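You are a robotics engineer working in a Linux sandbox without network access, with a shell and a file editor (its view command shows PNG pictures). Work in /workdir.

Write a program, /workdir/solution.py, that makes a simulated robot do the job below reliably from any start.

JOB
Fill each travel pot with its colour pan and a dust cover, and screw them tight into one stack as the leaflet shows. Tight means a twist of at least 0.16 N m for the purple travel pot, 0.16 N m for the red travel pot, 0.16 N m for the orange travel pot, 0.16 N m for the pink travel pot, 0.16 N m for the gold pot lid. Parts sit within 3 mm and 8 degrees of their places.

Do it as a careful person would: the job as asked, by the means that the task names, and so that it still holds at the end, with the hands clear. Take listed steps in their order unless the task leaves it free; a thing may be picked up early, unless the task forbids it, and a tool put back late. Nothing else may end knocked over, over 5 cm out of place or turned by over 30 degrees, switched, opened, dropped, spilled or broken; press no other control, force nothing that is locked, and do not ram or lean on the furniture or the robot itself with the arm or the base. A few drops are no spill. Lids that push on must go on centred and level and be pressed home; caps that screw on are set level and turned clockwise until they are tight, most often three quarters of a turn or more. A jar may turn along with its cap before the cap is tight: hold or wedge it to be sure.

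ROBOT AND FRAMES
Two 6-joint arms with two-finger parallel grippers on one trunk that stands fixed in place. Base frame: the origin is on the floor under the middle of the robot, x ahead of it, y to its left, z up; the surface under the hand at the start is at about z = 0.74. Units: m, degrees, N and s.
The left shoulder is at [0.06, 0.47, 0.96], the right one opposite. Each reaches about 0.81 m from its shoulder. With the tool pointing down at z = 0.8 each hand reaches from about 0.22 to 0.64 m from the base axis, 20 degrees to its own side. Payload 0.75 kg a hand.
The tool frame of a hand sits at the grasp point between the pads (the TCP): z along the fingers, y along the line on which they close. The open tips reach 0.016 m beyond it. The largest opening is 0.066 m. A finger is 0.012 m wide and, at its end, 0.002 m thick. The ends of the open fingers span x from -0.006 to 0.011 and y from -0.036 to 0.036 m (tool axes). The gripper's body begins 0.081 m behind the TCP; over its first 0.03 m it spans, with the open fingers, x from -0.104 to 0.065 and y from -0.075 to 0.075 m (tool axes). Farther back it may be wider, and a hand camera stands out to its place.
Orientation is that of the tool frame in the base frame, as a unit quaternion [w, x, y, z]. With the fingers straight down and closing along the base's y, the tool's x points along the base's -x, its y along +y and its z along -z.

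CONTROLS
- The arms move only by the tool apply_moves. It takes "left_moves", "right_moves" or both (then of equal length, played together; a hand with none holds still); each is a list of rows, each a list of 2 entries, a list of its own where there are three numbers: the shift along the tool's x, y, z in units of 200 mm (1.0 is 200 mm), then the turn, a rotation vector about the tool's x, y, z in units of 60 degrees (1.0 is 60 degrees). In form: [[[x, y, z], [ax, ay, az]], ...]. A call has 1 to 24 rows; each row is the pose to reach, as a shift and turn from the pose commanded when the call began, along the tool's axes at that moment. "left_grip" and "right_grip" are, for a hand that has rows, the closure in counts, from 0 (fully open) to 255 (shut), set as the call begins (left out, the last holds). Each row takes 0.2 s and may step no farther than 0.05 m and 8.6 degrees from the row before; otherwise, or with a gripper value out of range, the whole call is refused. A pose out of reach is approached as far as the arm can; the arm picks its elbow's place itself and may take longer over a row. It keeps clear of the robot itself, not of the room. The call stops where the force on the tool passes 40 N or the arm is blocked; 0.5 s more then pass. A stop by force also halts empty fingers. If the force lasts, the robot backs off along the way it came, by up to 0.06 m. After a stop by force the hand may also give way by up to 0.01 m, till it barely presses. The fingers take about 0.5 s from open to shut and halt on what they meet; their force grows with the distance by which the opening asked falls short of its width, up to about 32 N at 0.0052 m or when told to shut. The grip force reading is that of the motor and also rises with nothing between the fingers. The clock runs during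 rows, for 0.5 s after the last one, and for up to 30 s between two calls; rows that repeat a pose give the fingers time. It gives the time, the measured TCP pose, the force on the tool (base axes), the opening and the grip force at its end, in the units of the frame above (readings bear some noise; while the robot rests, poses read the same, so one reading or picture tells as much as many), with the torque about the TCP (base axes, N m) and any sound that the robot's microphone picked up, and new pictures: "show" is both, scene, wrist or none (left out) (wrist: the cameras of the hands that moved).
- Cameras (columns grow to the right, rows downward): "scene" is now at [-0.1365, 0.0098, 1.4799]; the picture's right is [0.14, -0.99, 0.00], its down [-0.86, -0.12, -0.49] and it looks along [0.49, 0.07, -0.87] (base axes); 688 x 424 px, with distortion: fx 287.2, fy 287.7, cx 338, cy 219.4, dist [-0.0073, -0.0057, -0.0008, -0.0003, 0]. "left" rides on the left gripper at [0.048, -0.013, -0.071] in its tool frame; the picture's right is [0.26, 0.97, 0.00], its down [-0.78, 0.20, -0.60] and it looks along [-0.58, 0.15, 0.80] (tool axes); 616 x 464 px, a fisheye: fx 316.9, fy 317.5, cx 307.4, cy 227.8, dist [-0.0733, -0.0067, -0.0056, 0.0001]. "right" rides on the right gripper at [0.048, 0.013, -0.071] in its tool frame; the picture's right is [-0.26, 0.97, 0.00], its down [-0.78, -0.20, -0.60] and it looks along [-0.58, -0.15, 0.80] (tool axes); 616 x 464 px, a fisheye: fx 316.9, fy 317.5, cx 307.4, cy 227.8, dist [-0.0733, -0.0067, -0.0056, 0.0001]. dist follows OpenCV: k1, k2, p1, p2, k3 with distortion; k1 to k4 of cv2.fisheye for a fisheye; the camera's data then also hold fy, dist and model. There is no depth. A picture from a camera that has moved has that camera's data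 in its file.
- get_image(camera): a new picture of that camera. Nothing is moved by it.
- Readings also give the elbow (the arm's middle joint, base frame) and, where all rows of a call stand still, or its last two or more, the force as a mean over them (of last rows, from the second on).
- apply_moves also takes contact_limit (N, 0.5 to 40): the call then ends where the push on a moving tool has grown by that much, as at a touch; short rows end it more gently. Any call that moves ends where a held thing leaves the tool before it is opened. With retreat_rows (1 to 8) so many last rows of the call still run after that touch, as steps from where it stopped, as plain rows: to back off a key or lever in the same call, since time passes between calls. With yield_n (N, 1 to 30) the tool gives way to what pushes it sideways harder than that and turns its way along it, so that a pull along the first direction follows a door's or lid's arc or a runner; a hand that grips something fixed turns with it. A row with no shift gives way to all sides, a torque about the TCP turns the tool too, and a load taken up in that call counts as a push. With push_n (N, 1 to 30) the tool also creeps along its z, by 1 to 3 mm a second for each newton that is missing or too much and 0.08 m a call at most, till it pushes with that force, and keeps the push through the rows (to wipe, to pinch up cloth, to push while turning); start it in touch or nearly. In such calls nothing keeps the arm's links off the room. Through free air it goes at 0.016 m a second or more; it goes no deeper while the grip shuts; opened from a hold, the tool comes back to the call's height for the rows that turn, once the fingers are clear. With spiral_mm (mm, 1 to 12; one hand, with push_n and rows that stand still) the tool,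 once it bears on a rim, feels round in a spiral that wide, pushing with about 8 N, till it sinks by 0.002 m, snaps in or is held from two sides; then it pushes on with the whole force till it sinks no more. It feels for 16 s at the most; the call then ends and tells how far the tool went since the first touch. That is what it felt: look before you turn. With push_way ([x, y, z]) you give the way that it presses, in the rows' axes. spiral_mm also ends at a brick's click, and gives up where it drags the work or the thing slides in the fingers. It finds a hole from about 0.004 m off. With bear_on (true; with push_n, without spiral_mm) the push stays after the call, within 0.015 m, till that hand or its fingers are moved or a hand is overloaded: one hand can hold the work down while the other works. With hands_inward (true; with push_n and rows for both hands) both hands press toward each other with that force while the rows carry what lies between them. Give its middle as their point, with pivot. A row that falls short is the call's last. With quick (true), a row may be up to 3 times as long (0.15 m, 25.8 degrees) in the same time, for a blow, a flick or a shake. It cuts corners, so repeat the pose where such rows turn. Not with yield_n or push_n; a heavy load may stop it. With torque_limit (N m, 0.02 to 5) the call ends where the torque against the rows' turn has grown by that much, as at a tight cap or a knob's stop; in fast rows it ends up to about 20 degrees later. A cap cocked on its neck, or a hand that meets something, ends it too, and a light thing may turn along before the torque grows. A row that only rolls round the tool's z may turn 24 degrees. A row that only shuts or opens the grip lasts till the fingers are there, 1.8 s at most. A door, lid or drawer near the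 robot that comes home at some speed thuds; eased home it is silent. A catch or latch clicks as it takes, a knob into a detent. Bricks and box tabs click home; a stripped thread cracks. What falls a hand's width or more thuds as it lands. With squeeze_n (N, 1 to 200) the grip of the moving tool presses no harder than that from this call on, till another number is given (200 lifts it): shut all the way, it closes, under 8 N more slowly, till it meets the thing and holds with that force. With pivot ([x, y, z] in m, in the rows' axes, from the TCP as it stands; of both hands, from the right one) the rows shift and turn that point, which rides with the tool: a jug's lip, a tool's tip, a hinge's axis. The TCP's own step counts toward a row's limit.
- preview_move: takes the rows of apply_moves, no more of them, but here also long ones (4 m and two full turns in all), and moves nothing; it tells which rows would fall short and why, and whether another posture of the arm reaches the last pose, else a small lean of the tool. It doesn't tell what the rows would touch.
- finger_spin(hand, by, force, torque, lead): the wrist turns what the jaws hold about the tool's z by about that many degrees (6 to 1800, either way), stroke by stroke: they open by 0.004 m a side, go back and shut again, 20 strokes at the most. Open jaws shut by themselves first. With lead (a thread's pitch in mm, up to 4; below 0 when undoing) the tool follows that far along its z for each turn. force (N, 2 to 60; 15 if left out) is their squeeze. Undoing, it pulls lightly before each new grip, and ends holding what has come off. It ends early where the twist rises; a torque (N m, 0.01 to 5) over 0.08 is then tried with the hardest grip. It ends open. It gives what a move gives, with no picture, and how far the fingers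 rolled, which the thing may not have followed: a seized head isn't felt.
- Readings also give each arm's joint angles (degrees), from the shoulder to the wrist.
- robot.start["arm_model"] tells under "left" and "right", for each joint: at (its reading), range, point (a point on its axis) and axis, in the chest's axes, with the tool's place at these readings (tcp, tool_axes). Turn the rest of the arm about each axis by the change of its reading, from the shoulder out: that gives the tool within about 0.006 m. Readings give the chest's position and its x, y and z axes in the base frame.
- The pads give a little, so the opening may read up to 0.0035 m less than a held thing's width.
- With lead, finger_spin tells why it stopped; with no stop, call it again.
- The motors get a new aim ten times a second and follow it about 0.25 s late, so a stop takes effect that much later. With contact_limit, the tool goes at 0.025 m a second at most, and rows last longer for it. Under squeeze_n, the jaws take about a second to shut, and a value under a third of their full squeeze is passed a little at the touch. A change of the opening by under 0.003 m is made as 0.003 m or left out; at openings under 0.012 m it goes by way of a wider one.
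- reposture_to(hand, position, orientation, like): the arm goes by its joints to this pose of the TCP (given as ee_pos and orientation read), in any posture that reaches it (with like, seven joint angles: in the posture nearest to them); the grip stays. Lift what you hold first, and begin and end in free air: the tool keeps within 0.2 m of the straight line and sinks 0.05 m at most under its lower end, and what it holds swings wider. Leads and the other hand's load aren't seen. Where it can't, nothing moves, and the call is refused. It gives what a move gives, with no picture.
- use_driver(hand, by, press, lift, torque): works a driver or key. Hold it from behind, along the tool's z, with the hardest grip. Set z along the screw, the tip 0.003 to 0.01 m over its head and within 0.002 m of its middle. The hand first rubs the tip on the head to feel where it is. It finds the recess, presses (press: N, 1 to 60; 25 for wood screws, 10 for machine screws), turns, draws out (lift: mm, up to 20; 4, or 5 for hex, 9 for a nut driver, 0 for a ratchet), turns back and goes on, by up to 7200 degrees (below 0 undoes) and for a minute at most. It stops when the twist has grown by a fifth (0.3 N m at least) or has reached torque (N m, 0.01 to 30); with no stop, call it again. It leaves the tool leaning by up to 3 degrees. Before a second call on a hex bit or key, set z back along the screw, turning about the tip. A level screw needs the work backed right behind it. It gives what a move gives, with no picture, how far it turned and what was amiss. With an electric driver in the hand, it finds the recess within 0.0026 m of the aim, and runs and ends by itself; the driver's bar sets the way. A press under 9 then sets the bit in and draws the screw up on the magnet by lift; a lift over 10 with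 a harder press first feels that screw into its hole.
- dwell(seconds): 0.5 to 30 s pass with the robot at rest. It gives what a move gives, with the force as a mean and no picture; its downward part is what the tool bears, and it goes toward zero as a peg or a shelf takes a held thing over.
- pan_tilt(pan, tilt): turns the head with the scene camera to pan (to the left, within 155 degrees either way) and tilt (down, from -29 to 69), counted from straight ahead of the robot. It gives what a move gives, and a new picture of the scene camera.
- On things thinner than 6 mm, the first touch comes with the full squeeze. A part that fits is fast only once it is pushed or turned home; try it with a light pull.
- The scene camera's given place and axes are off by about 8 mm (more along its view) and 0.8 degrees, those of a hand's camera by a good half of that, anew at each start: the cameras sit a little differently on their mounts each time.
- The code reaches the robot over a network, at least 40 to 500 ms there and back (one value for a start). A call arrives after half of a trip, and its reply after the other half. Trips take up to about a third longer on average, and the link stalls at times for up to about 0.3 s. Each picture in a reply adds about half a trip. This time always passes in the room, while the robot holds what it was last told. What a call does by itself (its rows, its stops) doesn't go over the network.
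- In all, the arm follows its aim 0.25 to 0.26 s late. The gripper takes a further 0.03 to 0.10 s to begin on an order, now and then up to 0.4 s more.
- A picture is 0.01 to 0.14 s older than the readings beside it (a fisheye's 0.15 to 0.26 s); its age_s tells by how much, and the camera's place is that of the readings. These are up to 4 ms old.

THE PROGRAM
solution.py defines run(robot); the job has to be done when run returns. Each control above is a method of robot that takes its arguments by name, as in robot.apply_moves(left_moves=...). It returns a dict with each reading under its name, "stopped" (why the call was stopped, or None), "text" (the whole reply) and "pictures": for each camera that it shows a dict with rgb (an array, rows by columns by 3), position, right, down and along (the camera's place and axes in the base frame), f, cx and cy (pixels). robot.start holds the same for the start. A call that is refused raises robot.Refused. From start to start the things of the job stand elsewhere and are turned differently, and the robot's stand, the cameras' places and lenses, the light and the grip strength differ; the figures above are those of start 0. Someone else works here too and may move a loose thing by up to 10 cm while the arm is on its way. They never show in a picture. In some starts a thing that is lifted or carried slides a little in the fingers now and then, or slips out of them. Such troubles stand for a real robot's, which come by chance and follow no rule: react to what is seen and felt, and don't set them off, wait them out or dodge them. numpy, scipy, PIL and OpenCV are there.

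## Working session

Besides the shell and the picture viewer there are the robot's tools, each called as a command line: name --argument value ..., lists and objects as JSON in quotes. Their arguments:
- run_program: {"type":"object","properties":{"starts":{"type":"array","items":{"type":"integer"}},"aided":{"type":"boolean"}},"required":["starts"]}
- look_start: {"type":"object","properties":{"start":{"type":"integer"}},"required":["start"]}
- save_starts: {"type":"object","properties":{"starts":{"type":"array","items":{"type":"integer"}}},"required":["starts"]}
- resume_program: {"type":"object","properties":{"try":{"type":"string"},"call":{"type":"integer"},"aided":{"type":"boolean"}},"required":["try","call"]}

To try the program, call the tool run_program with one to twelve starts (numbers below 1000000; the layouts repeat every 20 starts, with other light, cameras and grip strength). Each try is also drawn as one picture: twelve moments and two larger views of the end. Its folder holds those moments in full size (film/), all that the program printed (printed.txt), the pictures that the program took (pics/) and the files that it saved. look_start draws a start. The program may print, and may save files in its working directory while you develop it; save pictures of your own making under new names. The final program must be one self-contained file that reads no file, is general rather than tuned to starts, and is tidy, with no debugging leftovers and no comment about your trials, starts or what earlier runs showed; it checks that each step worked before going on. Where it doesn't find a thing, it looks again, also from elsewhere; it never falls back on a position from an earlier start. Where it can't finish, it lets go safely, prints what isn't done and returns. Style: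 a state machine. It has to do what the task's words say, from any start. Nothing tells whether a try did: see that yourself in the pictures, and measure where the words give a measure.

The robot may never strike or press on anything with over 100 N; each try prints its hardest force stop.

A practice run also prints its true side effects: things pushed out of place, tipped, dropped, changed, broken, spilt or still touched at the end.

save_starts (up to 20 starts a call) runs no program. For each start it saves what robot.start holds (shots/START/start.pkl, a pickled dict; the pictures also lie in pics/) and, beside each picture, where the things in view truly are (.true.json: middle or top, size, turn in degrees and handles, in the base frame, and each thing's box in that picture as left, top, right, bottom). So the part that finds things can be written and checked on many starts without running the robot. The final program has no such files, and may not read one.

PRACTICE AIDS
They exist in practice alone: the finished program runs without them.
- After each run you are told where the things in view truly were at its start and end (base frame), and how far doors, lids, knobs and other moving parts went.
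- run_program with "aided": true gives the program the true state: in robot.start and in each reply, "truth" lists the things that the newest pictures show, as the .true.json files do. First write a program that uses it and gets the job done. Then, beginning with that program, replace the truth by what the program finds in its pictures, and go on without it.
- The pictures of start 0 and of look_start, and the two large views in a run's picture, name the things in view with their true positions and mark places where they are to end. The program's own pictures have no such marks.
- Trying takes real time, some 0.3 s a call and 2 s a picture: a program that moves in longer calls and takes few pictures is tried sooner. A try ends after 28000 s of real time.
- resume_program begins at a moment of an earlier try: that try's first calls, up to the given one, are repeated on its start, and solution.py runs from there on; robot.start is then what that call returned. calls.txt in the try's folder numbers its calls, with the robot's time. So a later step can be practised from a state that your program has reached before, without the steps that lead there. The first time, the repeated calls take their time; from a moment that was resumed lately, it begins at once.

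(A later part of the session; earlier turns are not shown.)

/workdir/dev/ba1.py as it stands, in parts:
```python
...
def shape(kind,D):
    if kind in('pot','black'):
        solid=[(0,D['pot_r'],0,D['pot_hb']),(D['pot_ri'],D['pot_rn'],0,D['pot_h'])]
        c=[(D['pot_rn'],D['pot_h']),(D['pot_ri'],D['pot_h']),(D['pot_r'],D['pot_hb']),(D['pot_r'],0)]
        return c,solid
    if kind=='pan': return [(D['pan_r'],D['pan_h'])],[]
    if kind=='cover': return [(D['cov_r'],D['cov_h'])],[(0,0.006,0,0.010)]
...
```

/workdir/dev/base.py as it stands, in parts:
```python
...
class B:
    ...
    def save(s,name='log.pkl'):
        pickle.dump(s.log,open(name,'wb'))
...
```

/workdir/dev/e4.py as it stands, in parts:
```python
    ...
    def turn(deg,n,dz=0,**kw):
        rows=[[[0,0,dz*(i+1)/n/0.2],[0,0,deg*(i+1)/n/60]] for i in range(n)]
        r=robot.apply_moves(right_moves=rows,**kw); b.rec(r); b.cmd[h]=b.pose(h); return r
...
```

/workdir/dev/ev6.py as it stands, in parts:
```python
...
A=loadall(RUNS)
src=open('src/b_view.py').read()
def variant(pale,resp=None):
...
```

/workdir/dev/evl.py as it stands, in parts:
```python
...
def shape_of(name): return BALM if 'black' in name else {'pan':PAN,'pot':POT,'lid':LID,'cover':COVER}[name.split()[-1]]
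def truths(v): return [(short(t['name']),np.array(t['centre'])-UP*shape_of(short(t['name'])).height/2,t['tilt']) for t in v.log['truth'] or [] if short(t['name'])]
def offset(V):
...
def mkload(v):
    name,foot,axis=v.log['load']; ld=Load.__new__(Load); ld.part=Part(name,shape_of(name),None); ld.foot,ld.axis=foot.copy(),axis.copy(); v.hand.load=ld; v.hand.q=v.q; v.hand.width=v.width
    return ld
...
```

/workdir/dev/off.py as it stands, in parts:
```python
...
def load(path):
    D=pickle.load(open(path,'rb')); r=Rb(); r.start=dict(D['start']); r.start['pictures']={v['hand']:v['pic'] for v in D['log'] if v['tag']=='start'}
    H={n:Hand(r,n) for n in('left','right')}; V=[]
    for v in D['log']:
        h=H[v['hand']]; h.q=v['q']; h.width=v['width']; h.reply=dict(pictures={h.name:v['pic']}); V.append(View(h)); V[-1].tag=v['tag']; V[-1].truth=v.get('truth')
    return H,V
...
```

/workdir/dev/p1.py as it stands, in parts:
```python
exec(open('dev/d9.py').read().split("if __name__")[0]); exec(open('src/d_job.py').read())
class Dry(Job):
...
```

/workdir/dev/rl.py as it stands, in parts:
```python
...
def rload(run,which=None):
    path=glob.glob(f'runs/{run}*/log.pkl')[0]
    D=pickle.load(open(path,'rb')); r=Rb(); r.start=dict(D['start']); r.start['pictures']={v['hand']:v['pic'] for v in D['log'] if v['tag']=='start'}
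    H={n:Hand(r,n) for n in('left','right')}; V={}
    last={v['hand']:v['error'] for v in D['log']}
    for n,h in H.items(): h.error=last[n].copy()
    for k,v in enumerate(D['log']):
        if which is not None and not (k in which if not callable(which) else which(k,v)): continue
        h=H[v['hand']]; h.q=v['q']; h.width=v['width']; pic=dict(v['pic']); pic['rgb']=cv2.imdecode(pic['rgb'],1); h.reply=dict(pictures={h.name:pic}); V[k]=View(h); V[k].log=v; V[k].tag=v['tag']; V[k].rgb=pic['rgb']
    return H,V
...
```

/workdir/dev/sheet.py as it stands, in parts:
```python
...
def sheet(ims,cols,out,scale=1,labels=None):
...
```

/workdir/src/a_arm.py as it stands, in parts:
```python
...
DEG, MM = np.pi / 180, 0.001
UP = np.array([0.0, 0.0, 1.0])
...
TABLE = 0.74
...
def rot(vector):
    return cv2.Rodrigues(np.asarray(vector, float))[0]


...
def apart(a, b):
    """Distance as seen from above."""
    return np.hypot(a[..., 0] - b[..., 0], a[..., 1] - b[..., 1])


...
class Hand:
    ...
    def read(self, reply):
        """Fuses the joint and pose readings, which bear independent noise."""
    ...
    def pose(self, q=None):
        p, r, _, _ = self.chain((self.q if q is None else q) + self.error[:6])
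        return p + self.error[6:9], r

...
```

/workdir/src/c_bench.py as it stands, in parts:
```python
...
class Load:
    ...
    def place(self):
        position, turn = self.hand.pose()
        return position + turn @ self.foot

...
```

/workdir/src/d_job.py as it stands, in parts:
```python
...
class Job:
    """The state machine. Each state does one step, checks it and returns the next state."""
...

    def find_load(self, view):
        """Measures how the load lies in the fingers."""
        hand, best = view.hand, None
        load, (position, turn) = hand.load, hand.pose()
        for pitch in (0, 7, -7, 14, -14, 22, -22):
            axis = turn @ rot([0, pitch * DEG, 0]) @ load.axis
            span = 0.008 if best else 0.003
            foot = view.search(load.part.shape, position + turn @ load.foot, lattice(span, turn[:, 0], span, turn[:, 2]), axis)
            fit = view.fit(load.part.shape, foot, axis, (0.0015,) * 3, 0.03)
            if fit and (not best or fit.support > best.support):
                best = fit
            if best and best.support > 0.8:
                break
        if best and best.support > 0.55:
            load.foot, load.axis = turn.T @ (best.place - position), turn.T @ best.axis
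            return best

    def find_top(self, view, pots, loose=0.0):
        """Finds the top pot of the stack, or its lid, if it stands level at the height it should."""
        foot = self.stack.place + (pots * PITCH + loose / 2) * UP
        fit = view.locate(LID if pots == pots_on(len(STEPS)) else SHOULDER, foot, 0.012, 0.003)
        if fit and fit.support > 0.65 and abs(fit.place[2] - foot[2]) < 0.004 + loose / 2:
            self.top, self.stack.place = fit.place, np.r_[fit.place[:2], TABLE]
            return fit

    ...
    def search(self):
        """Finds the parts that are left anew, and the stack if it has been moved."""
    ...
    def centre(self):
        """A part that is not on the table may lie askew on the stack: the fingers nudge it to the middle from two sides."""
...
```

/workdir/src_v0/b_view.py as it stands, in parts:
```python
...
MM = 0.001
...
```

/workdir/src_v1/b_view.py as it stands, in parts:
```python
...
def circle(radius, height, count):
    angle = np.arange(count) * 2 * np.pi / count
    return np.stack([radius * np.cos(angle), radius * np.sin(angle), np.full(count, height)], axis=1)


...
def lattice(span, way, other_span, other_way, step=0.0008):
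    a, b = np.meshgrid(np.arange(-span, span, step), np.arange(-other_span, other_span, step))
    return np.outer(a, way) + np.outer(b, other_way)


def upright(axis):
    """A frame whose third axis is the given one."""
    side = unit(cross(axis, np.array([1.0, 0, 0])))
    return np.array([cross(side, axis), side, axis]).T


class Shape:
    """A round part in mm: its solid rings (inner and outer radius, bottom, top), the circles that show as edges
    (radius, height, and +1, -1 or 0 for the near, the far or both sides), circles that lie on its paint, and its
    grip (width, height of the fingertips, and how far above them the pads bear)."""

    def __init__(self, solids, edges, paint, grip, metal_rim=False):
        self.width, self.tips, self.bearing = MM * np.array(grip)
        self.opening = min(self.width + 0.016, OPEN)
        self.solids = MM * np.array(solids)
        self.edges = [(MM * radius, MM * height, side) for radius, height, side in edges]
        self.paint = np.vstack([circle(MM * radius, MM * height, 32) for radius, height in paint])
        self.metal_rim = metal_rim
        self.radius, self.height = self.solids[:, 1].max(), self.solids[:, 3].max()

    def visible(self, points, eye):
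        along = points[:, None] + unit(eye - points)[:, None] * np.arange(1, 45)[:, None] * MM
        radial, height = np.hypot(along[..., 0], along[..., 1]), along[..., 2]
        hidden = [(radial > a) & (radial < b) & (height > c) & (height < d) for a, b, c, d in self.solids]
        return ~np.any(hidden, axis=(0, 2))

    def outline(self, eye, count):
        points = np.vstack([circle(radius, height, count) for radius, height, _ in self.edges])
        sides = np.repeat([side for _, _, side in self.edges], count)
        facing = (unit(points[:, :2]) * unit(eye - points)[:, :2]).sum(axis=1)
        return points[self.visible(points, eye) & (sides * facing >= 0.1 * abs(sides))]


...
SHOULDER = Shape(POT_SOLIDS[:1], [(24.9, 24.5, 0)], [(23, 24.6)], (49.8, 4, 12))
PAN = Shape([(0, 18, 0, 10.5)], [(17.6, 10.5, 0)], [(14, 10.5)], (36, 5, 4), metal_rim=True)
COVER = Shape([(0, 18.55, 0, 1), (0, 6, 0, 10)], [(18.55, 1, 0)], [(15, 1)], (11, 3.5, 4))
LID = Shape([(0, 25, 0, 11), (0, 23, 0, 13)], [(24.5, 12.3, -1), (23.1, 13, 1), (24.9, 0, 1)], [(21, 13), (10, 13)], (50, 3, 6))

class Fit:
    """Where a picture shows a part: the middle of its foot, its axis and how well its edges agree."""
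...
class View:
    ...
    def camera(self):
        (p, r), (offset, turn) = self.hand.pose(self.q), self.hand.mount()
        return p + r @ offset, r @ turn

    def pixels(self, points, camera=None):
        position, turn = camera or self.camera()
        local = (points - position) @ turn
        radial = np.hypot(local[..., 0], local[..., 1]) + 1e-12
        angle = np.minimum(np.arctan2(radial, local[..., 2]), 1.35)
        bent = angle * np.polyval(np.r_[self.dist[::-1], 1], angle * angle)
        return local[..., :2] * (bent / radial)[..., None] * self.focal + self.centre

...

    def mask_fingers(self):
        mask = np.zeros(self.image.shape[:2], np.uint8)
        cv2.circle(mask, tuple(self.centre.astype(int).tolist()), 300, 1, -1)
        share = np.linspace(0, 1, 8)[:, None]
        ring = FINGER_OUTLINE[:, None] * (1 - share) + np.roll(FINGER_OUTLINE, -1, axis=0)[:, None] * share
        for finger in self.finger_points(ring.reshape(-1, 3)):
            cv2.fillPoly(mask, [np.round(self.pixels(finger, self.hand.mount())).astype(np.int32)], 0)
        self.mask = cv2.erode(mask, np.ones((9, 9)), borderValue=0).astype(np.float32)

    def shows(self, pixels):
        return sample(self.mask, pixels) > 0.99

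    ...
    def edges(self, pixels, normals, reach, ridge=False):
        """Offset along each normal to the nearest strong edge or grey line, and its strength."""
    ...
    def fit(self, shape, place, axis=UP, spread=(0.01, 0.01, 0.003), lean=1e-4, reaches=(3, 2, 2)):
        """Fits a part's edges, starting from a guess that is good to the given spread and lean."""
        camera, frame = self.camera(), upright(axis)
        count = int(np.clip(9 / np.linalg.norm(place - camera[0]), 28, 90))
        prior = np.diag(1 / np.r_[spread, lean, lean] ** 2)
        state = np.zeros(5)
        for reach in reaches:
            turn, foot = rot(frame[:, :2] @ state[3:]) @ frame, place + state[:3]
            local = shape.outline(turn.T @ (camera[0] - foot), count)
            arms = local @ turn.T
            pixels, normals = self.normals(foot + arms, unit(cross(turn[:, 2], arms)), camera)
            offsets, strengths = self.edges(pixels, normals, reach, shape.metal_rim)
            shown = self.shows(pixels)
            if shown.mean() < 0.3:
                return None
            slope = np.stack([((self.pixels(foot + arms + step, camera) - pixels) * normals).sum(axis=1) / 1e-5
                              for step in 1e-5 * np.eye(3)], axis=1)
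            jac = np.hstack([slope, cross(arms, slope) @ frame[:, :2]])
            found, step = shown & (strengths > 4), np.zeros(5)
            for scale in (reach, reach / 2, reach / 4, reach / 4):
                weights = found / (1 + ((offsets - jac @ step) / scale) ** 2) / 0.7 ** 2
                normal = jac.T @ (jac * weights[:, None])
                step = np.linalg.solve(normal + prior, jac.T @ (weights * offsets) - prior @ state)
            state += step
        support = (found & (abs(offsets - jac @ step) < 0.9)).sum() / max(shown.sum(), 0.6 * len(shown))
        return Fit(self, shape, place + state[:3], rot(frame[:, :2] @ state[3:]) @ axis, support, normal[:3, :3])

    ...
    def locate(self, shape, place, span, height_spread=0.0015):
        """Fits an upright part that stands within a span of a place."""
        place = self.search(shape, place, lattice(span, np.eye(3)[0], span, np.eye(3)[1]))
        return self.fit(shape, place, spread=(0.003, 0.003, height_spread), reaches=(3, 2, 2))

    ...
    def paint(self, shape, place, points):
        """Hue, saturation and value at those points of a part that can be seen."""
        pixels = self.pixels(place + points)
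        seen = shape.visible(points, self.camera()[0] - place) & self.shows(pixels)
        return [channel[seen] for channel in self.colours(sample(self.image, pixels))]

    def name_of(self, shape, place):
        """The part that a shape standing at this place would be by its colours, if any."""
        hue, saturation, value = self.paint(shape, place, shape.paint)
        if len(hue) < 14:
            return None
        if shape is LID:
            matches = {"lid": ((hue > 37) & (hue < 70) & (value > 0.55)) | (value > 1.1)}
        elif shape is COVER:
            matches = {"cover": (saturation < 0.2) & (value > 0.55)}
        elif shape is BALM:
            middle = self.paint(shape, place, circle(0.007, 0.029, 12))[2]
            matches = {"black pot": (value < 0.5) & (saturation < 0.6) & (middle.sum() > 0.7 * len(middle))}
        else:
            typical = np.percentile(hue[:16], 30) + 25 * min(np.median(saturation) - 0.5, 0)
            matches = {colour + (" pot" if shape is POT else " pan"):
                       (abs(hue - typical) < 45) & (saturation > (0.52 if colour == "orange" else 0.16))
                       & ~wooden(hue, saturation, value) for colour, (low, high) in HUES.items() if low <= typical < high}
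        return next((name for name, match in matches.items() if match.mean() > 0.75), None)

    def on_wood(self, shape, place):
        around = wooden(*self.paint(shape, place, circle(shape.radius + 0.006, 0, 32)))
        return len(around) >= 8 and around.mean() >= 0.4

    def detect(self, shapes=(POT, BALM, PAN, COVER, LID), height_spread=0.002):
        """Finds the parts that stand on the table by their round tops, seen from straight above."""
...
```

```bash
cd /workdir && free -g | head -2 && cat > dev/sel.py <<'E'
import sys,os
exec(open('dev/evl.py').read().split("import os\nRUNS")[0])
def runs(pat): return [os.path.basename(os.path.dirname(p)) for p in sorted(glob.glob(f'runs/{pat}/log.pkl'))]
def select(rs,which):
    for r in rs:
        cache='dev/off_%s.npy'%r
        if not os.path.exists(cache): np.save(cache,offset(rload(r+'/',lambda k,v:v['tag']=='survey')[1]))
        c=np.load(cache); H,V=rload(r+'/',which)
        for k,v in V.items():
            v.run,v.k=r,k; v.id=f'{r[1:3]}_{r[9:]}:{k}'
            v.T=[(n,p+np.r_[1,p[:2]]@c,t) for n,p,t in truths(v)]
            for t in v.T:
                if t[1][2]<TABLE+0.002: t[1][2]=TABLE
            v.hand.q,v.hand.width=v.q,v.width
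            yield v
def tile(v,fits,at,size=300,span=0.04):
    d=np.linalg.norm(at-v.camera()[0]); Hh=int(317*span/d); sc=size/(2*Hh)
    c=np.round(v.pixels(at[None])[0]).astype(int)
    im=cv2.copyMakeBorder(cv2.cvtColor(v.rgb,cv2.COLOR_RGB2BGR),Hh+200,Hh+200,Hh+200,Hh+200,0)[c[1]+200:c[1]+200+2*Hh,c[0]+200:c[0]+200+2*Hh]
    im=cv2.resize(im,(size,size),interpolation=cv2.INTER_CUBIC)
    for f,col in zip(fits,((0,255,0),(255,0,255),(255,255,0))):
        if f is None: continue
        T=upright(f.axis); px=v.pixels(f.shape.outline(T.T@(v.camera()[0]-f.place),48)@T.T+f.place)
        for u,sh in zip((px-c+Hh+0.5)*sc-0.5,v.shows(px)): cv2.circle(im,tuple(np.round(u*16).astype(int).tolist()),14,col if sh else (255,100,0),-1,cv2.LINE_AA,4)
    return im
def mk(v,shape,place,axis=UP): return Fit(v,shape,place,axis,0,np.eye(3))
E
sed -i "s#path=glob.glob(f'runs/{run}\*/log.pkl')\[0\]#path=glob.glob(f'runs/{run}log.pkl' if run.endswith('/') else f'runs/{run}*/log.pkl')[0]#" dev/rl.py
cat > dev/l1.py <<'E'
exec(open('dev/sel.py').read())
ims=[];names=[]
for v in select(runs('023_*'),lambda k,v:not v['load'] and v['tag'] in('pick','inspect') and v['done']==12):
    for n,t,_ in v.T:
        if n=='lid':
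            f=v.locate(LID,t,0.008,0.0012)
            ims.append(tile(v,[f],t+0.008*UP)); names.append(f'{v.id} {f and f.support:.2f}'); print(names[-1],v.tag,1000*(f.place-t))
sheet(ims,5,'view/a.png',1,names)
E
python3 dev/l1.py
```

```text
               total        used        free      shared  buff/cache   available
Mem:               3           0           3           0           0           3
23_10:143 0.54 pick [-0.4 -1.1 -1.5]
23_10:155 0.64 pick [-1.2 -0.6 -2. ]
23_10:157 0.83 inspect [-0.3 -1.  -1.1]
23_12:62 0.86 pick [0.2 0.5 0.4]
23_12:64 0.95 inspect [-1.   0.1 -0.6]
23_13:176 0.89 pick [ 0.3  0.  -0.4]
23_13:178 0.89 pick [ 1.   0.7 -0. ]
23_13:180 0.91 inspect [-1.2 -0.3 -1.8]
23_14:73 0.58 pick [-1.8 -1.6  0.1]
23_14:85 0.58 pick [-3.  -1.   0.8]
23_14:87 0.88 pick [ 1.  -0.3 -2.7]
23_14:139 0.66 pick [ 0.5  0.5 -1.4]
23_14:141 0.72 inspect [-0.  -0.5 -2.4]
23_6:62 0.80 pick [ 1.4  0.9 -0.7]
23_6:64 0.66 pick [-0.6 -0.9 -1. ]
23_6:78 0.85 pick [-1.9 -0.8 -2.2]
23_6:92 0.80 pick [-1.4 -0.8 -2.4]
23_6:106 0.78 pick [-1.1 -0.7 -2. ]
23_6:120 0.71 pick [-1.3 -1.3 -1.7]
23_6:134 0.71 pick [-1.6 -0.3 -1.9]
23_6:148 0.83 pick [-1.8 -0.2 -2.4]
23_6:150 0.82 inspect [-0.2 -1.  -0.7]
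```

View /workdir/view/a.png

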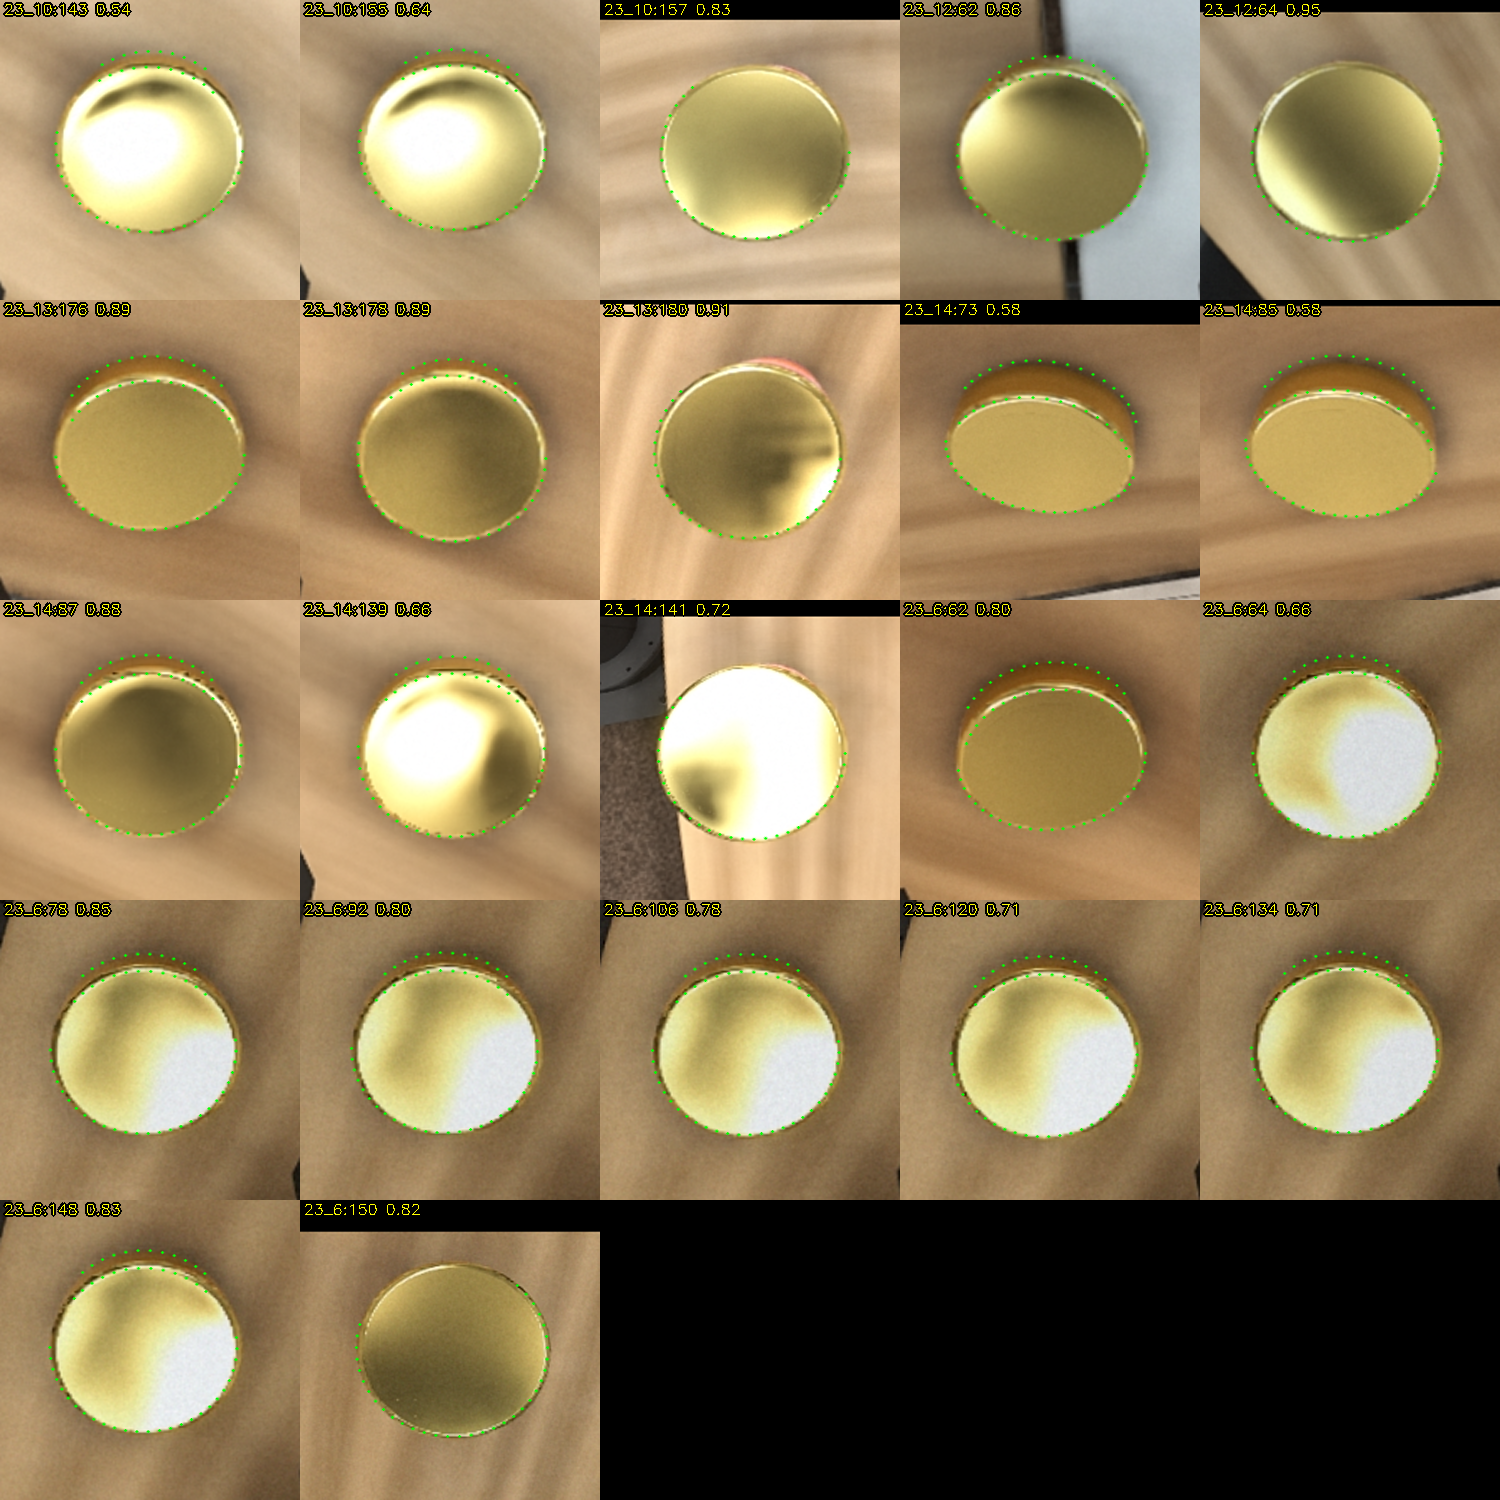

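```bash
cd /workdir && cat > dev/e1.py <<'E'
exec(open('dev/sel.py').read())
from collections import Counter,defaultdict
seen=defaultdict(list); ims=[];names=[]; fp=[]; per=defaultdict(lambda:defaultdict(int))
want=sys.argv[2] if len(sys.argv)>2 else 'lid'
for r in runs(sys.argv[1]):
  D=pickle.load(open(f'runs/{r}/log.pkl','rb'))['log']; ks=[k for k,v in enumerate(D) if v['tag']=='survey']; 
  ks+=[k for k,v in enumerate(D) if v['tag']=='search'][:10]; ks+=[k for k,v in enumerate(D) if v['tag']=='search'][-28:-10]; del D
  for v in select([r],set(ks)):
    F=v.detect(); eye=v.camera()[0]
    for f in F:
        if not any(n==f.name and apart(t,f.place)<0.008 for n,t,_ in v.T): fp.append((v.id,f.name,f.place.round(3),round(f.support,2),[n for n,t,_ in v.T if apart(t,f.place)<0.04]))
    for n,t,tilt in v.T:
        if t[2]>TABLE or tilt>5: continue
        sh=shape_of(n); 
        if v.shows(v.pixels(t+circle(sh.radius,sh.height,16))).mean()<0.9 or apart(t,eye)>1.1*(eye[2]-TABLE-0.015): continue
        if v.log['stack'] is not None and apart(t,v.log['stack'])<0.1: continue
        ok=any(n==f.name and apart(t,f.place)<0.008 for f in F); seen[n].append(ok)
        if not ok and want in n:
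            f=v.locate(sh,t,0.004); s=f'{v.id} {f and round(f.support,2)} {f and v.name_of(sh,f.place)} w{int(v.on_wood(sh,t))}'
            ims.append(tile(v,[f],t+0.008*UP,214)); names.append(s)
for n,o in seen.items(): print(n,len(o),'%.2f'%np.mean(o))
print(len(fp)); [print(f) for f in fp[:30]]
if ims: sheet(ims[:42],7,'view/a.png',1,names[:42])
E
time python3 dev/e1.py '023_*' lid
```

```text
purple pot 18 0.89
red pot 22 0.91
black pot 27 1.00
pink pot 28 1.00
purple pan 32 1.00
red pan 29 1.00
orange pan 26 0.73
cover 157 1.00
pink pan 35 1.00
orange pot 27 0.93
lid 62 0.74
1
('23_10:128', 'cover', array([ 0.7, -0.6,  0.7]), np.float64(0.61), [])
real	0m46.376s
user	0m46.718s
sys	0m0.412s
```

View /workdir/view/a.png

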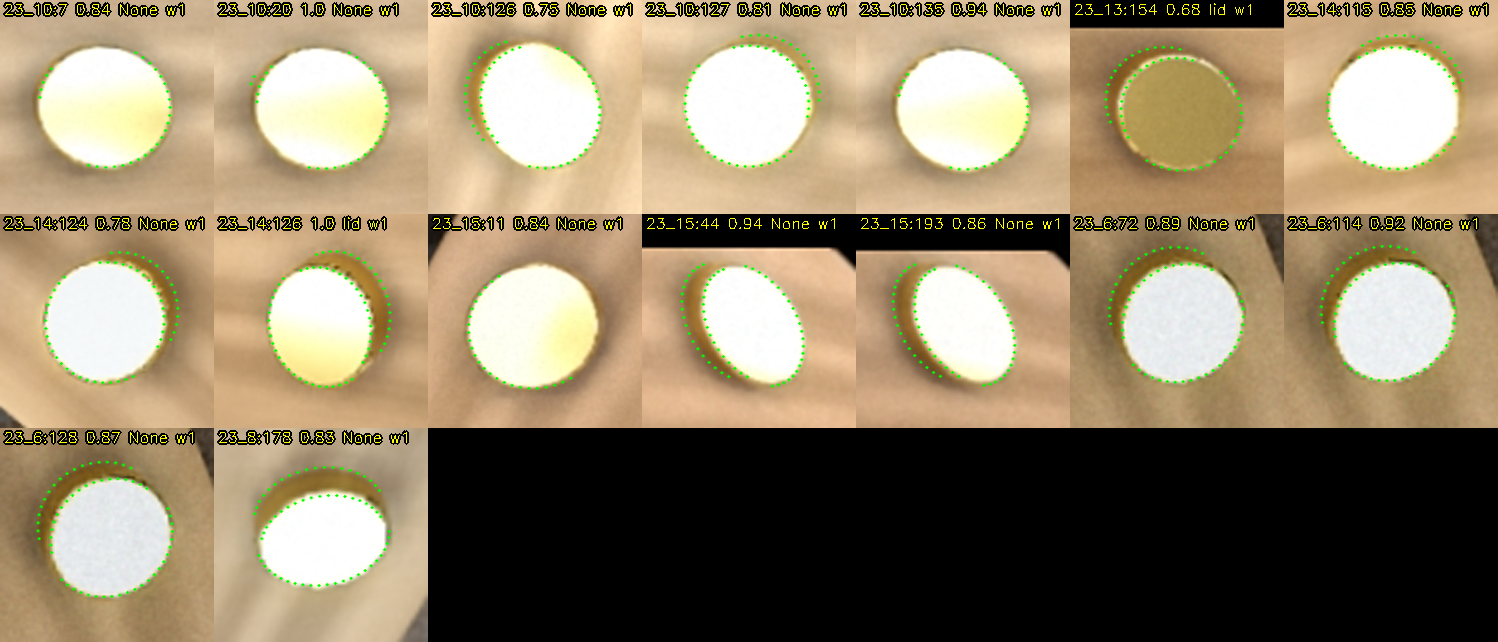

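```bash
cd /workdir && python3 - <<'E'
import re
p='src/b_view.py'; s=open(p).read()
s=s.replace('''{"lid": ((hue > 37) & (hue < 70) & (value > 0.55)) | (value > 1.1)}''','''{"lid": ((hue > 37) & (hue < 70) & (value > 0.55)) | ((saturation < 0.25) & (value > 0.8))}''')
open(p,'w').write(s)
E
python3 dev/e1.py '023_*' 'p'
```

```text
purple pot 18 0.89
red pot 22 0.91
black pot 27 1.00
pink pot 28 1.00
purple pan 32 1.00
red pan 29 1.00
orange pan 26 0.73
cover 157 1.00
pink pan 35 1.00
orange pot 27 0.93
lid 62 0.98
1
('23_10:128', 'cover', array([ 0.7, -0.6,  0.7]), np.float64(0.61), [])
```

View /workdir/view/a.png

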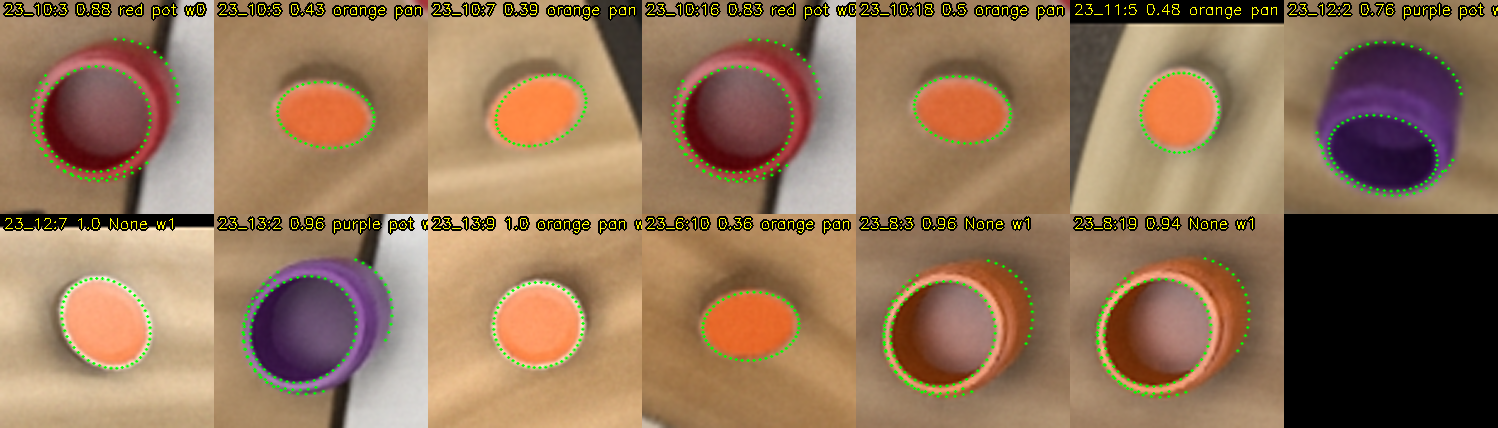

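```bash
cd /workdir && awk '/^FILL 11/,0' runs/023_start13/trace.txt | grep -E '^(REVIEW|CENTRE)|view' | grep -A1 -E '^(REVIEW)' | cut -c1-200 | grep view; cat > dev/l2.py <<'E'
exec(open('dev/sel.py').read())
ims=[];names=[]
for v in select(runs('023_start13'),lambda k,v:v['tag']=='review' and v['done']==11):
    t=[t for n,t,_ in v.T if n=='pink pot'][0]
    ims.append(tile(v,[v.locate(SHOULDER,t,0.012,0.003)],t+0.03*UP)); names.append(v.id)
for v in select(runs('023_start13'),(36,37)):
    ld=mkload(v); p,R=v.hand.pose(); f0=mk(v,COVER,p+R@ld.foot,R@ld.axis); f=Job.find_load(None,v)
    ims.append(tile(v,[f0,f],f0.place,300,0.03)); names.append(v.id)
for v in select(runs('023_start8')+runs('023_start15')+runs('023_start11'),lambda k,v:v['tag']=='inspect' and v['done']==10):
    t=[t for n,t,_ in v.T if n=='pink pot'][0]; f=v.locate(SHOULDER,t,0.012,0.003)
    ims.append(tile(v,[f,mk(v,SHOULDER,t)],t+0.03*UP,300,0.03)); names.append(v.id); print(1000*(f.place-t))
sheet(ims,5,'view/a.png',1,names)
E
python3 dev/l2.py
```

```text
   view 89 right pink pan [395 -56 856] t0 y-179 | pink pot [394 -58 857] t0 y13 | cover [402 -38 877] t0 y76
   view 108 right pink pan [395 -56 856] t0 y-179 | pink pot [394 -58 857] t0 y13 | cover [392 -44 877] t0 y77
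   view 127 right pink pan [395 -56 856] t0 y-179 | pink pot [394 -58 857] t0 y13 | cover [392 -44 877] t0 y77
   view 146 right pink pan [395 -56 856] t0 y-179 | pink pot [394 -58 857] t0 y13 | cover [392 -44 877] t0 y77
   view 165 right pink pan [395 -56 856] t0 y-179 | pink pot [394 -58 857] t0 y13 | cover [394 -59 867] t0 y83
[ 1.  -0.2 -2. ]
[ 1.5  0.4 -2.1]
[ 1.   0.  -2.2]
```

View /workdir/view/a.png

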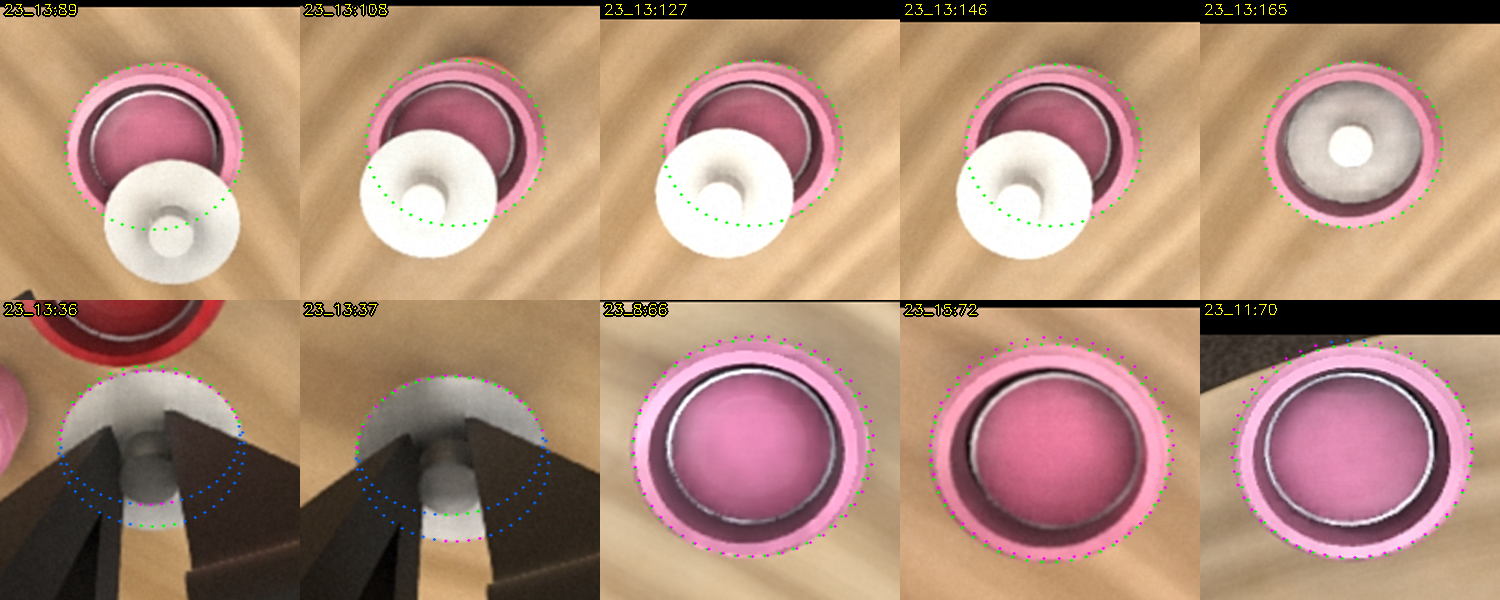

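```bash
cd /workdir && cp -r src src_v2 && python3 - <<'E'
p='src/b_view.py'; s=open(p).read()
s=s.replace('''    grip (width, height of the fingertips, and how far above them the pads bear)."""

    def __init__(self, solids, edges, paint, grip, metal_rim=False):''','''    grip (width, height of the fingertips, and how far above them the pads bear). Slack is how far glare may shift its edges."""

    def __init__(self, solids, edges, paint, grip, metal_rim=False, slack=0.3):''')
s=s.replace("        self.metal_rim = metal_rim\n","        self.metal_rim, self.slack = metal_rim, MM * slack\n")
s=s.replace("[(21, 13), (10, 13)], (50, 3, 6))","[(21, 13), (10, 13)], (50, 3, 6), slack=0.6)")
s=s.replace('''        count = int(np.clip(9 / np.linalg.norm(place - camera[0]), 28, 90))
''','''        distance = np.linalg.norm(place - camera[0])
        count, slack = int(np.clip(9 / distance, 28, 90)), max(0.9, shape.slack * self.focal[0] / distance)
''')
s=s.replace("self.edges(pixels, normals, reach, shape.metal_rim)","self.edges(pixels, normals, reach, shape.metal_rim and distance < 0.18)")
s=s.replace("(abs(offsets - jac @ step) < 0.9)","(abs(offsets - jac @ step) < slack)")
s=s.replace('''(saturation > (0.52 if colour == "orange" else 0.16))''','''(saturation > np.interp(hue, (10, 20, 26), (0.16, 0.3, 0.52)))''')
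s=s.replace('''    def mask_fingers(self):
        mask = np.zeros(self.image.shape[:2], np.uint8)
        cv2.circle(mask, tuple(self.centre.astype(int).tolist()), 300, 1, -1)
''','''    def mask_fingers(self):
        mask = np.zeros(self.image.shape[:2], np.uint8)
        cv2.circle(mask, tuple(self.centre.astype(int).tolist()), 300, 1, -1)
''')
open(p,'w').write(s)
p='src/d_job.py'; s=open(p).read()
a=s.index('    def find_load'); b=s.index('    def find_top')
s=s[:a]+'''    def find_load(self, view):
        """Measures how the load lies in the fingers; a pitch has to earn its place by a clearly better fit."""
        hand, fits = view.hand, []
        load, (position, turn) = hand.load, hand.pose()
        if load.part.shape is not COVER:
            view.mask[:] = 1
        for pitch in (0, 7, -7, 14, -14, 22, -22):
            axis = turn @ rot([0, pitch * DEG, 0]) @ load.axis
            span = 0.008 if pitch else 0.004
            foot = view.search(load.part.shape, position + turn @ load.foot, lattice(span, turn[:, 0], span, turn[:, 2]), axis)
            fit = view.fit(load.part.shape, foot, axis, (0.0015,) * 3, 0.03)
            if fit and fit.support > 0.55:
                fits.append((fit.support - abs(pitch) / 80, fit))
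        view.mask_fingers()
        if fits:
            fit = max(fits, key=lambda option: option[0])[1]
            load.foot, load.axis = turn.T @ (fit.place - position), turn.T @ fit.axis
            return fit

'''+s[b:]
open(p,'w').write(s)
E
cat > dev/e2.py <<'E'
exec(open('dev/sel.py').read())
from collections import defaultdict
R=defaultdict(list); ims=[];names=[]
for v in select(runs(sys.argv[1]),lambda k,v:v['load'] and (len(sys.argv)<3 or sys.argv[2] in v['load'][0])):
    ld=mkload(v); p,r=v.hand.pose(); f0=mk(v,ld.part.shape,p+r@ld.foot,r@ld.axis); a0=ld.axis.copy(); foot0=ld.foot.copy()
    f=Job.find_load(None,v); n=ld.part.name
    T=sorted([t for t in v.T if t[0]==n],key=lambda t:np.linalg.norm(t[1]-f0.place))
    if not f: print(v.id,n,'FAIL'); ims.append(tile(v,[f0],f0.place+0.008*UP,250,0.035)); names.append(v.id+' FAIL'); continue
    tilt=np.degrees(np.arccos(f.axis[2])); tt=T[0][2] if T else np.nan
    d=1000*(f.place-T[0][1]) if T else np.zeros(3)
    R[n.split()[-1]].append((f.support,tilt-tt,*d))
    if abs(tilt-tt)>2 or f.support<0.75 or tt>=2 or n=='lid':
        print(v.id,v.tag,n,'sup %.2f tilt %.1f true %s'%(f.support,tilt,tt),'d',1000*(ld.foot-foot0),'a',(ld.axis-a0)[:2]/DEG,'err',d)
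        ims.append(tile(v,[f,f0],f0.place+0.008*UP,250,0.035)); names.append(v.id)
for n,r in R.items(): r=np.array(r); print(n,len(r),'min sup %.2f'%r[:,0].min(),'mean',np.nanmean(r,0).round(2),'sd',np.nanstd(r,0).round(2))
if ims: sheet(ims[:36],6,'view/a.png',1,names[:36])
E
time python3 dev/e2.py '023_*'; python3 dev/e1.py '023_*' 'p' | tail -14
```

```text
23_10:156 set_on lid sup 0.95 tilt 0.3 true 1 d [-1.5  0.1  0.5] a [0.1 0.1] err [-0.9 -1.1 -1.7]
23_12:36 fill cover sup 0.73 tilt 1.8 true 0 d [-1.5  0.2 -1.6] a [1.6 0.3] err [-0.5  0.3  0.1]
23_12:63 set_on lid sup 0.98 tilt 0.9 true 0 d [-1.4  0.4  1. ] a [ 0.6 -0.3] err [-0.5  1.3 -1.3]
23_13:37 put cover sup 0.80 tilt 0.9 true 13 d [-0.4 -0.1  1. ] a [ 0.6 -0.1] err [ 2.2  1.  -5.2]
23_13:58 fill orange pan sup 0.89 tilt 2.3 true 2 d [ 0.8 -0.3 -0.4] a [-1.2  1.8] err [ 0.2 -1.   1.5]
23_13:88 fill cover sup 0.98 tilt 1.5 true 2 d [-1.1 -0.3 -3. ] a [0.1 1.4] err [ 0.4 -0.5  0.3]
23_13:177 put lid sup 0.98 tilt 1.9 true 0 d [-2.5 -0.4  0.9] a [1.7 0.8] err [ 2.3  0.9 -2.3]
23_13:179 set_on lid sup 0.97 tilt 0.4 true 0 d [-0.9  0.1  0.6] a [ 0.1 -0.2] err [ 0.1 -1.2 -0.4]
23_14:86 put lid sup 0.96 tilt 1.5 true 1 d [-1.9 -0.1  4. ] a [1.1 0.9] err [ 0.5 -2.9  0.4]
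23_14:88 set_on lid sup 0.86 tilt 0.9 true 0 d [-0.2  0.2 -0.5] a [ 0.1 -1.2] err [-0.8 -0.2 -1.1]
23_14:89 put lid sup 0.96 tilt 1.2 true 4 d [-0.5 -0.2  1.1] a [1. 0.] err [ 1.3 -0.3 -4.3]
23_14:140 set_on lid sup 0.84 tilt 0.8 true 0 d [-0.7 -0.1  0.2] a [-0.2 -0.9] err [ 0.2  0.  -0.5]
23_15:19 set_on purple pot sup 0.98 tilt 3.2 true 4 d [-0.7 -0.   1.6] a [-3.  -0.3] err [ 2.4 -0.6 -1.5]
23_15:32 set_on red pot sup 0.97 tilt 2.5 true 3 d [-0.1 -0.   1.7] a [-2.5 -0.4] err [ 2.1  0.  -1.4]
23_6:63 put lid sup 0.98 tilt 0.9 true 1 d [ 0.2 -0.1  0.2] a [ 0.4 -0.1] err [ 1.1  0.6 -0.8]
23_6:65 set_on lid sup 0.94 tilt 0.5 true 1 d [0.6 0.2 4.7] a [-0.2 -0.8] err [ 0.1 -0.2 -0.1]
23_6:66 put lid sup 0.92 tilt 2.5 true 5 d [-0.2  0.   0.1] a [-0.5 -3.2] err [-1.5 -1.1 -3.6]
23_6:79 set_on lid sup 0.97 tilt 0.7 true 0 d [-0.2 -0.   0.4] a [-0.3  0.3] err [-0.9  0.1 -1.5]
23_6:80 put lid sup 0.95 tilt 1.8 true 9 d [-0.8  0.   3.3] a [-0.7 -0.2] err [-0.8 -1.3 -3.8]
23_6:93 set_on lid sup 0.99 tilt 0.7 true 0 d [-0.4 -0.1  0.1] a [0.3 0.7] err [-0.2  0.7 -1.4]
23_6:94 put lid sup 0.97 tilt 1.1 true 9 d [ 0.4 -0.1  4.9] a [0.7 2.5] err [-1.1 -0.7 -3.2]
23_6:107 set_on lid sup 0.99 tilt 0.2 true 0 d [-0.5 -0.1  0.9] a [0.3 0.1] err [-0.1 -0.2 -1.7]
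23_6:108 put lid sup 0.98 tilt 1.1 true 9 d [ 0.1 -0.  -0.4] a [-0.2 -0.4] err [-0.9 -1.  -4.3]
23_6:121 set_on lid sup 0.98 tilt 0.7 true 1 d [ 0.9 -0.1  2.7] a [0.7 0.5] err [-0.1  0.8 -2.3]
23_6:122 put lid sup 0.97 tilt 2.9 true 3 d [0.4 0.1 2.1] a [-0.1  0.8] err [-1.7 -0.5 -3. ]
23_6:135 set_on lid sup 0.98 tilt 0.3 true 0 d [-0.7 -0.1  0.5] a [0.1 0. ] err [-0.   0.6 -2.6]
23_6:136 put lid sup 0.95 tilt 2.4 true 6 d [ 0.4 -0.1 -0.8] a [-1.5  0.2] err [-1.5 -0.5 -2.9]
23_6:149 set_on lid sup 0.98 tilt 0.6 true 0 d [-0.1 -0.1  0.5] a [0.2 0.3] err [ 0.1  0.2 -2. ]
cover 45 min sup 0.73 mean [ 0.9  0.1  0.2 -0.1 -0.3] sd [0.1 1.9 0.9 0.6 1. ]
pot 63 min sup 0.78 mean [ 0.9  0.2  0.2 -0.2 -0.1] sd [0.  0.4 1.  0.6 0.6]
pan 45 min sup 0.87 mean [ 1.   0.7  0.3 -0.1 -0. ] sd [0.  0.4 1.1 0.7 0.7]
lid 22 min sup 0.84 mean [ 1.  -1.2 -0.2 -0.3 -2. ] sd [0.  2.9 0.9 0.9 1.3]
('23_10:128', 'cover', array([ 0.7, -0.6,  0.7]), np.float64(0.61), [])
('23_11:7', 'red pan', array([0.4, 0.1, 0.7]), np.float64(0.71), ['pink pot'])
('23_12:7', 'red pan', array([0.5, 0.1, 0.7]), np.float64(0.7), ['red pot'])
('23_14:9', 'red pan', array([0.6, 0.1, 0.7]), np.float64(0.65), ['red pot'])
('23_14:18', 'pink pan', array([0.4, 0.1, 0.7]), np.float64(0.75), ['pink pot'])
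('23_14:20', 'red pan', array([0.6, 0.1, 0.7]), np.float64(0.65), ['red pot'])
('23_14:20', 'purple pan', array([ 0.6, -0.2,  0.7]), np.float64(0.64), ['purple pot'])
('23_14:22', 'red pan', array([0.6, 0.1, 0.7]), np.float64(0.64), ['red pot'])
('23_14:125', 'red pan', array([ 0.7, -0.1,  0.7]), np.float64(0.61), [])
('23_15:7', 'purple pan', array([0.3, 0. , 0.7]), np.float64(0.71), ['purple pot'])
('23_6:7', 'purple pan', array([0.4, 0.1, 0.7]), np.float64(0.71), ['purple pot'])
('23_6:11', 'red pan', array([0.5, 0.2, 0.7]), np.float64(0.63), ['red pot'])
('23_8:4', 'red pan', array([ 0.6, -0. ,  0.7]), np.float64(0.84), ['pink pot'])
('23_8:6', 'red pan', array([0.6, 0.1, 0.7]), np.float64(0.62), ['red pot'])
real	0m9.515s
user	0m9.266s
sys	0m0.434s
```

```bash
cd /workdir && cat > dev/e3.py <<'E'
exec(open('dev/sel.py').read())
P=np.vstack([circle(0.014,0.0105,24),circle(0.007,0.0105,12)]); G=[];B=[]
for v in select(runs('023_*'),lambda k,v:v['tag']=='survey' or (v['tag']=='search' and k%7==0) or (v['tag']=='pick')):
    for f in v.detect((PAN,)):
        h,s,val=v.paint(PAN,f.place,P); q=np.percentile(val,[10,50,90]); qs=np.percentile(s,[10,50,90])
        ok=any(n==f.name and apart(t,f.place)<0.008 for n,t,_ in v.T)
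        (G if ok else B).append((round(q[0]/q[2],2),round(q[1],2),round(qs[2]-qs[0],2),f.name,v.id,round(f.support,2)))
print(len(G)); [print(*g) for g in sorted(G)[:12]]; print(len(B)); [print(*g) for g in sorted(B)[::-1][:25]]
E
python3 dev/e3.py
```

```text
231
0.78 0.58 0.24 purple pan 23_11:6 0.77
0.78 0.73 0.16 purple pan 23_14:25 0.85
0.82 0.48 0.09 purple pan 23_6:17 1.0
0.83 0.58 0.23 purple pan 23_8:6 0.83
0.83 0.63 0.24 purple pan 23_8:11 0.83
0.84 0.47 0.09 purple pan 23_10:34 1.0
0.84 0.52 0.08 purple pan 23_15:23 1.0
0.84 0.6 0.19 purple pan 23_8:7 0.77
0.84 0.62 0.23 purple pan 23_12:5 0.91
0.84 0.62 0.23 purple pan 23_6:11 0.91
0.84 0.63 0.23 purple pan 23_12:3 0.89
0.84 0.64 0.21 purple pan 23_6:6 0.94
13
0.81 0.33 0.05 purple pan 23_10:7 0.71
0.77 0.32 0.05 purple pan 23_6:7 0.71
0.76 0.34 0.05 purple pan 23_15:7 0.71
0.75 0.54 0.04 red pan 23_8:2 0.64
0.73 0.58 0.02 red pan 23_11:7 0.71
0.68 0.5 0.05 red pan 23_6:11 0.63
0.68 0.5 0.04 red pan 23_14:9 0.65
0.68 0.48 0.06 red pan 23_8:6 0.62
0.66 0.48 0.03 red pan 23_10:11 0.65
0.65 0.66 0.06 orange pan 23_14:11 0.61
0.63 0.73 0.13 orange pan 23_13:4 0.64
0.63 0.67 0.03 red pan 23_8:4 0.84
0.6 0.43 0.05 red pan 23_12:7 0.7
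```

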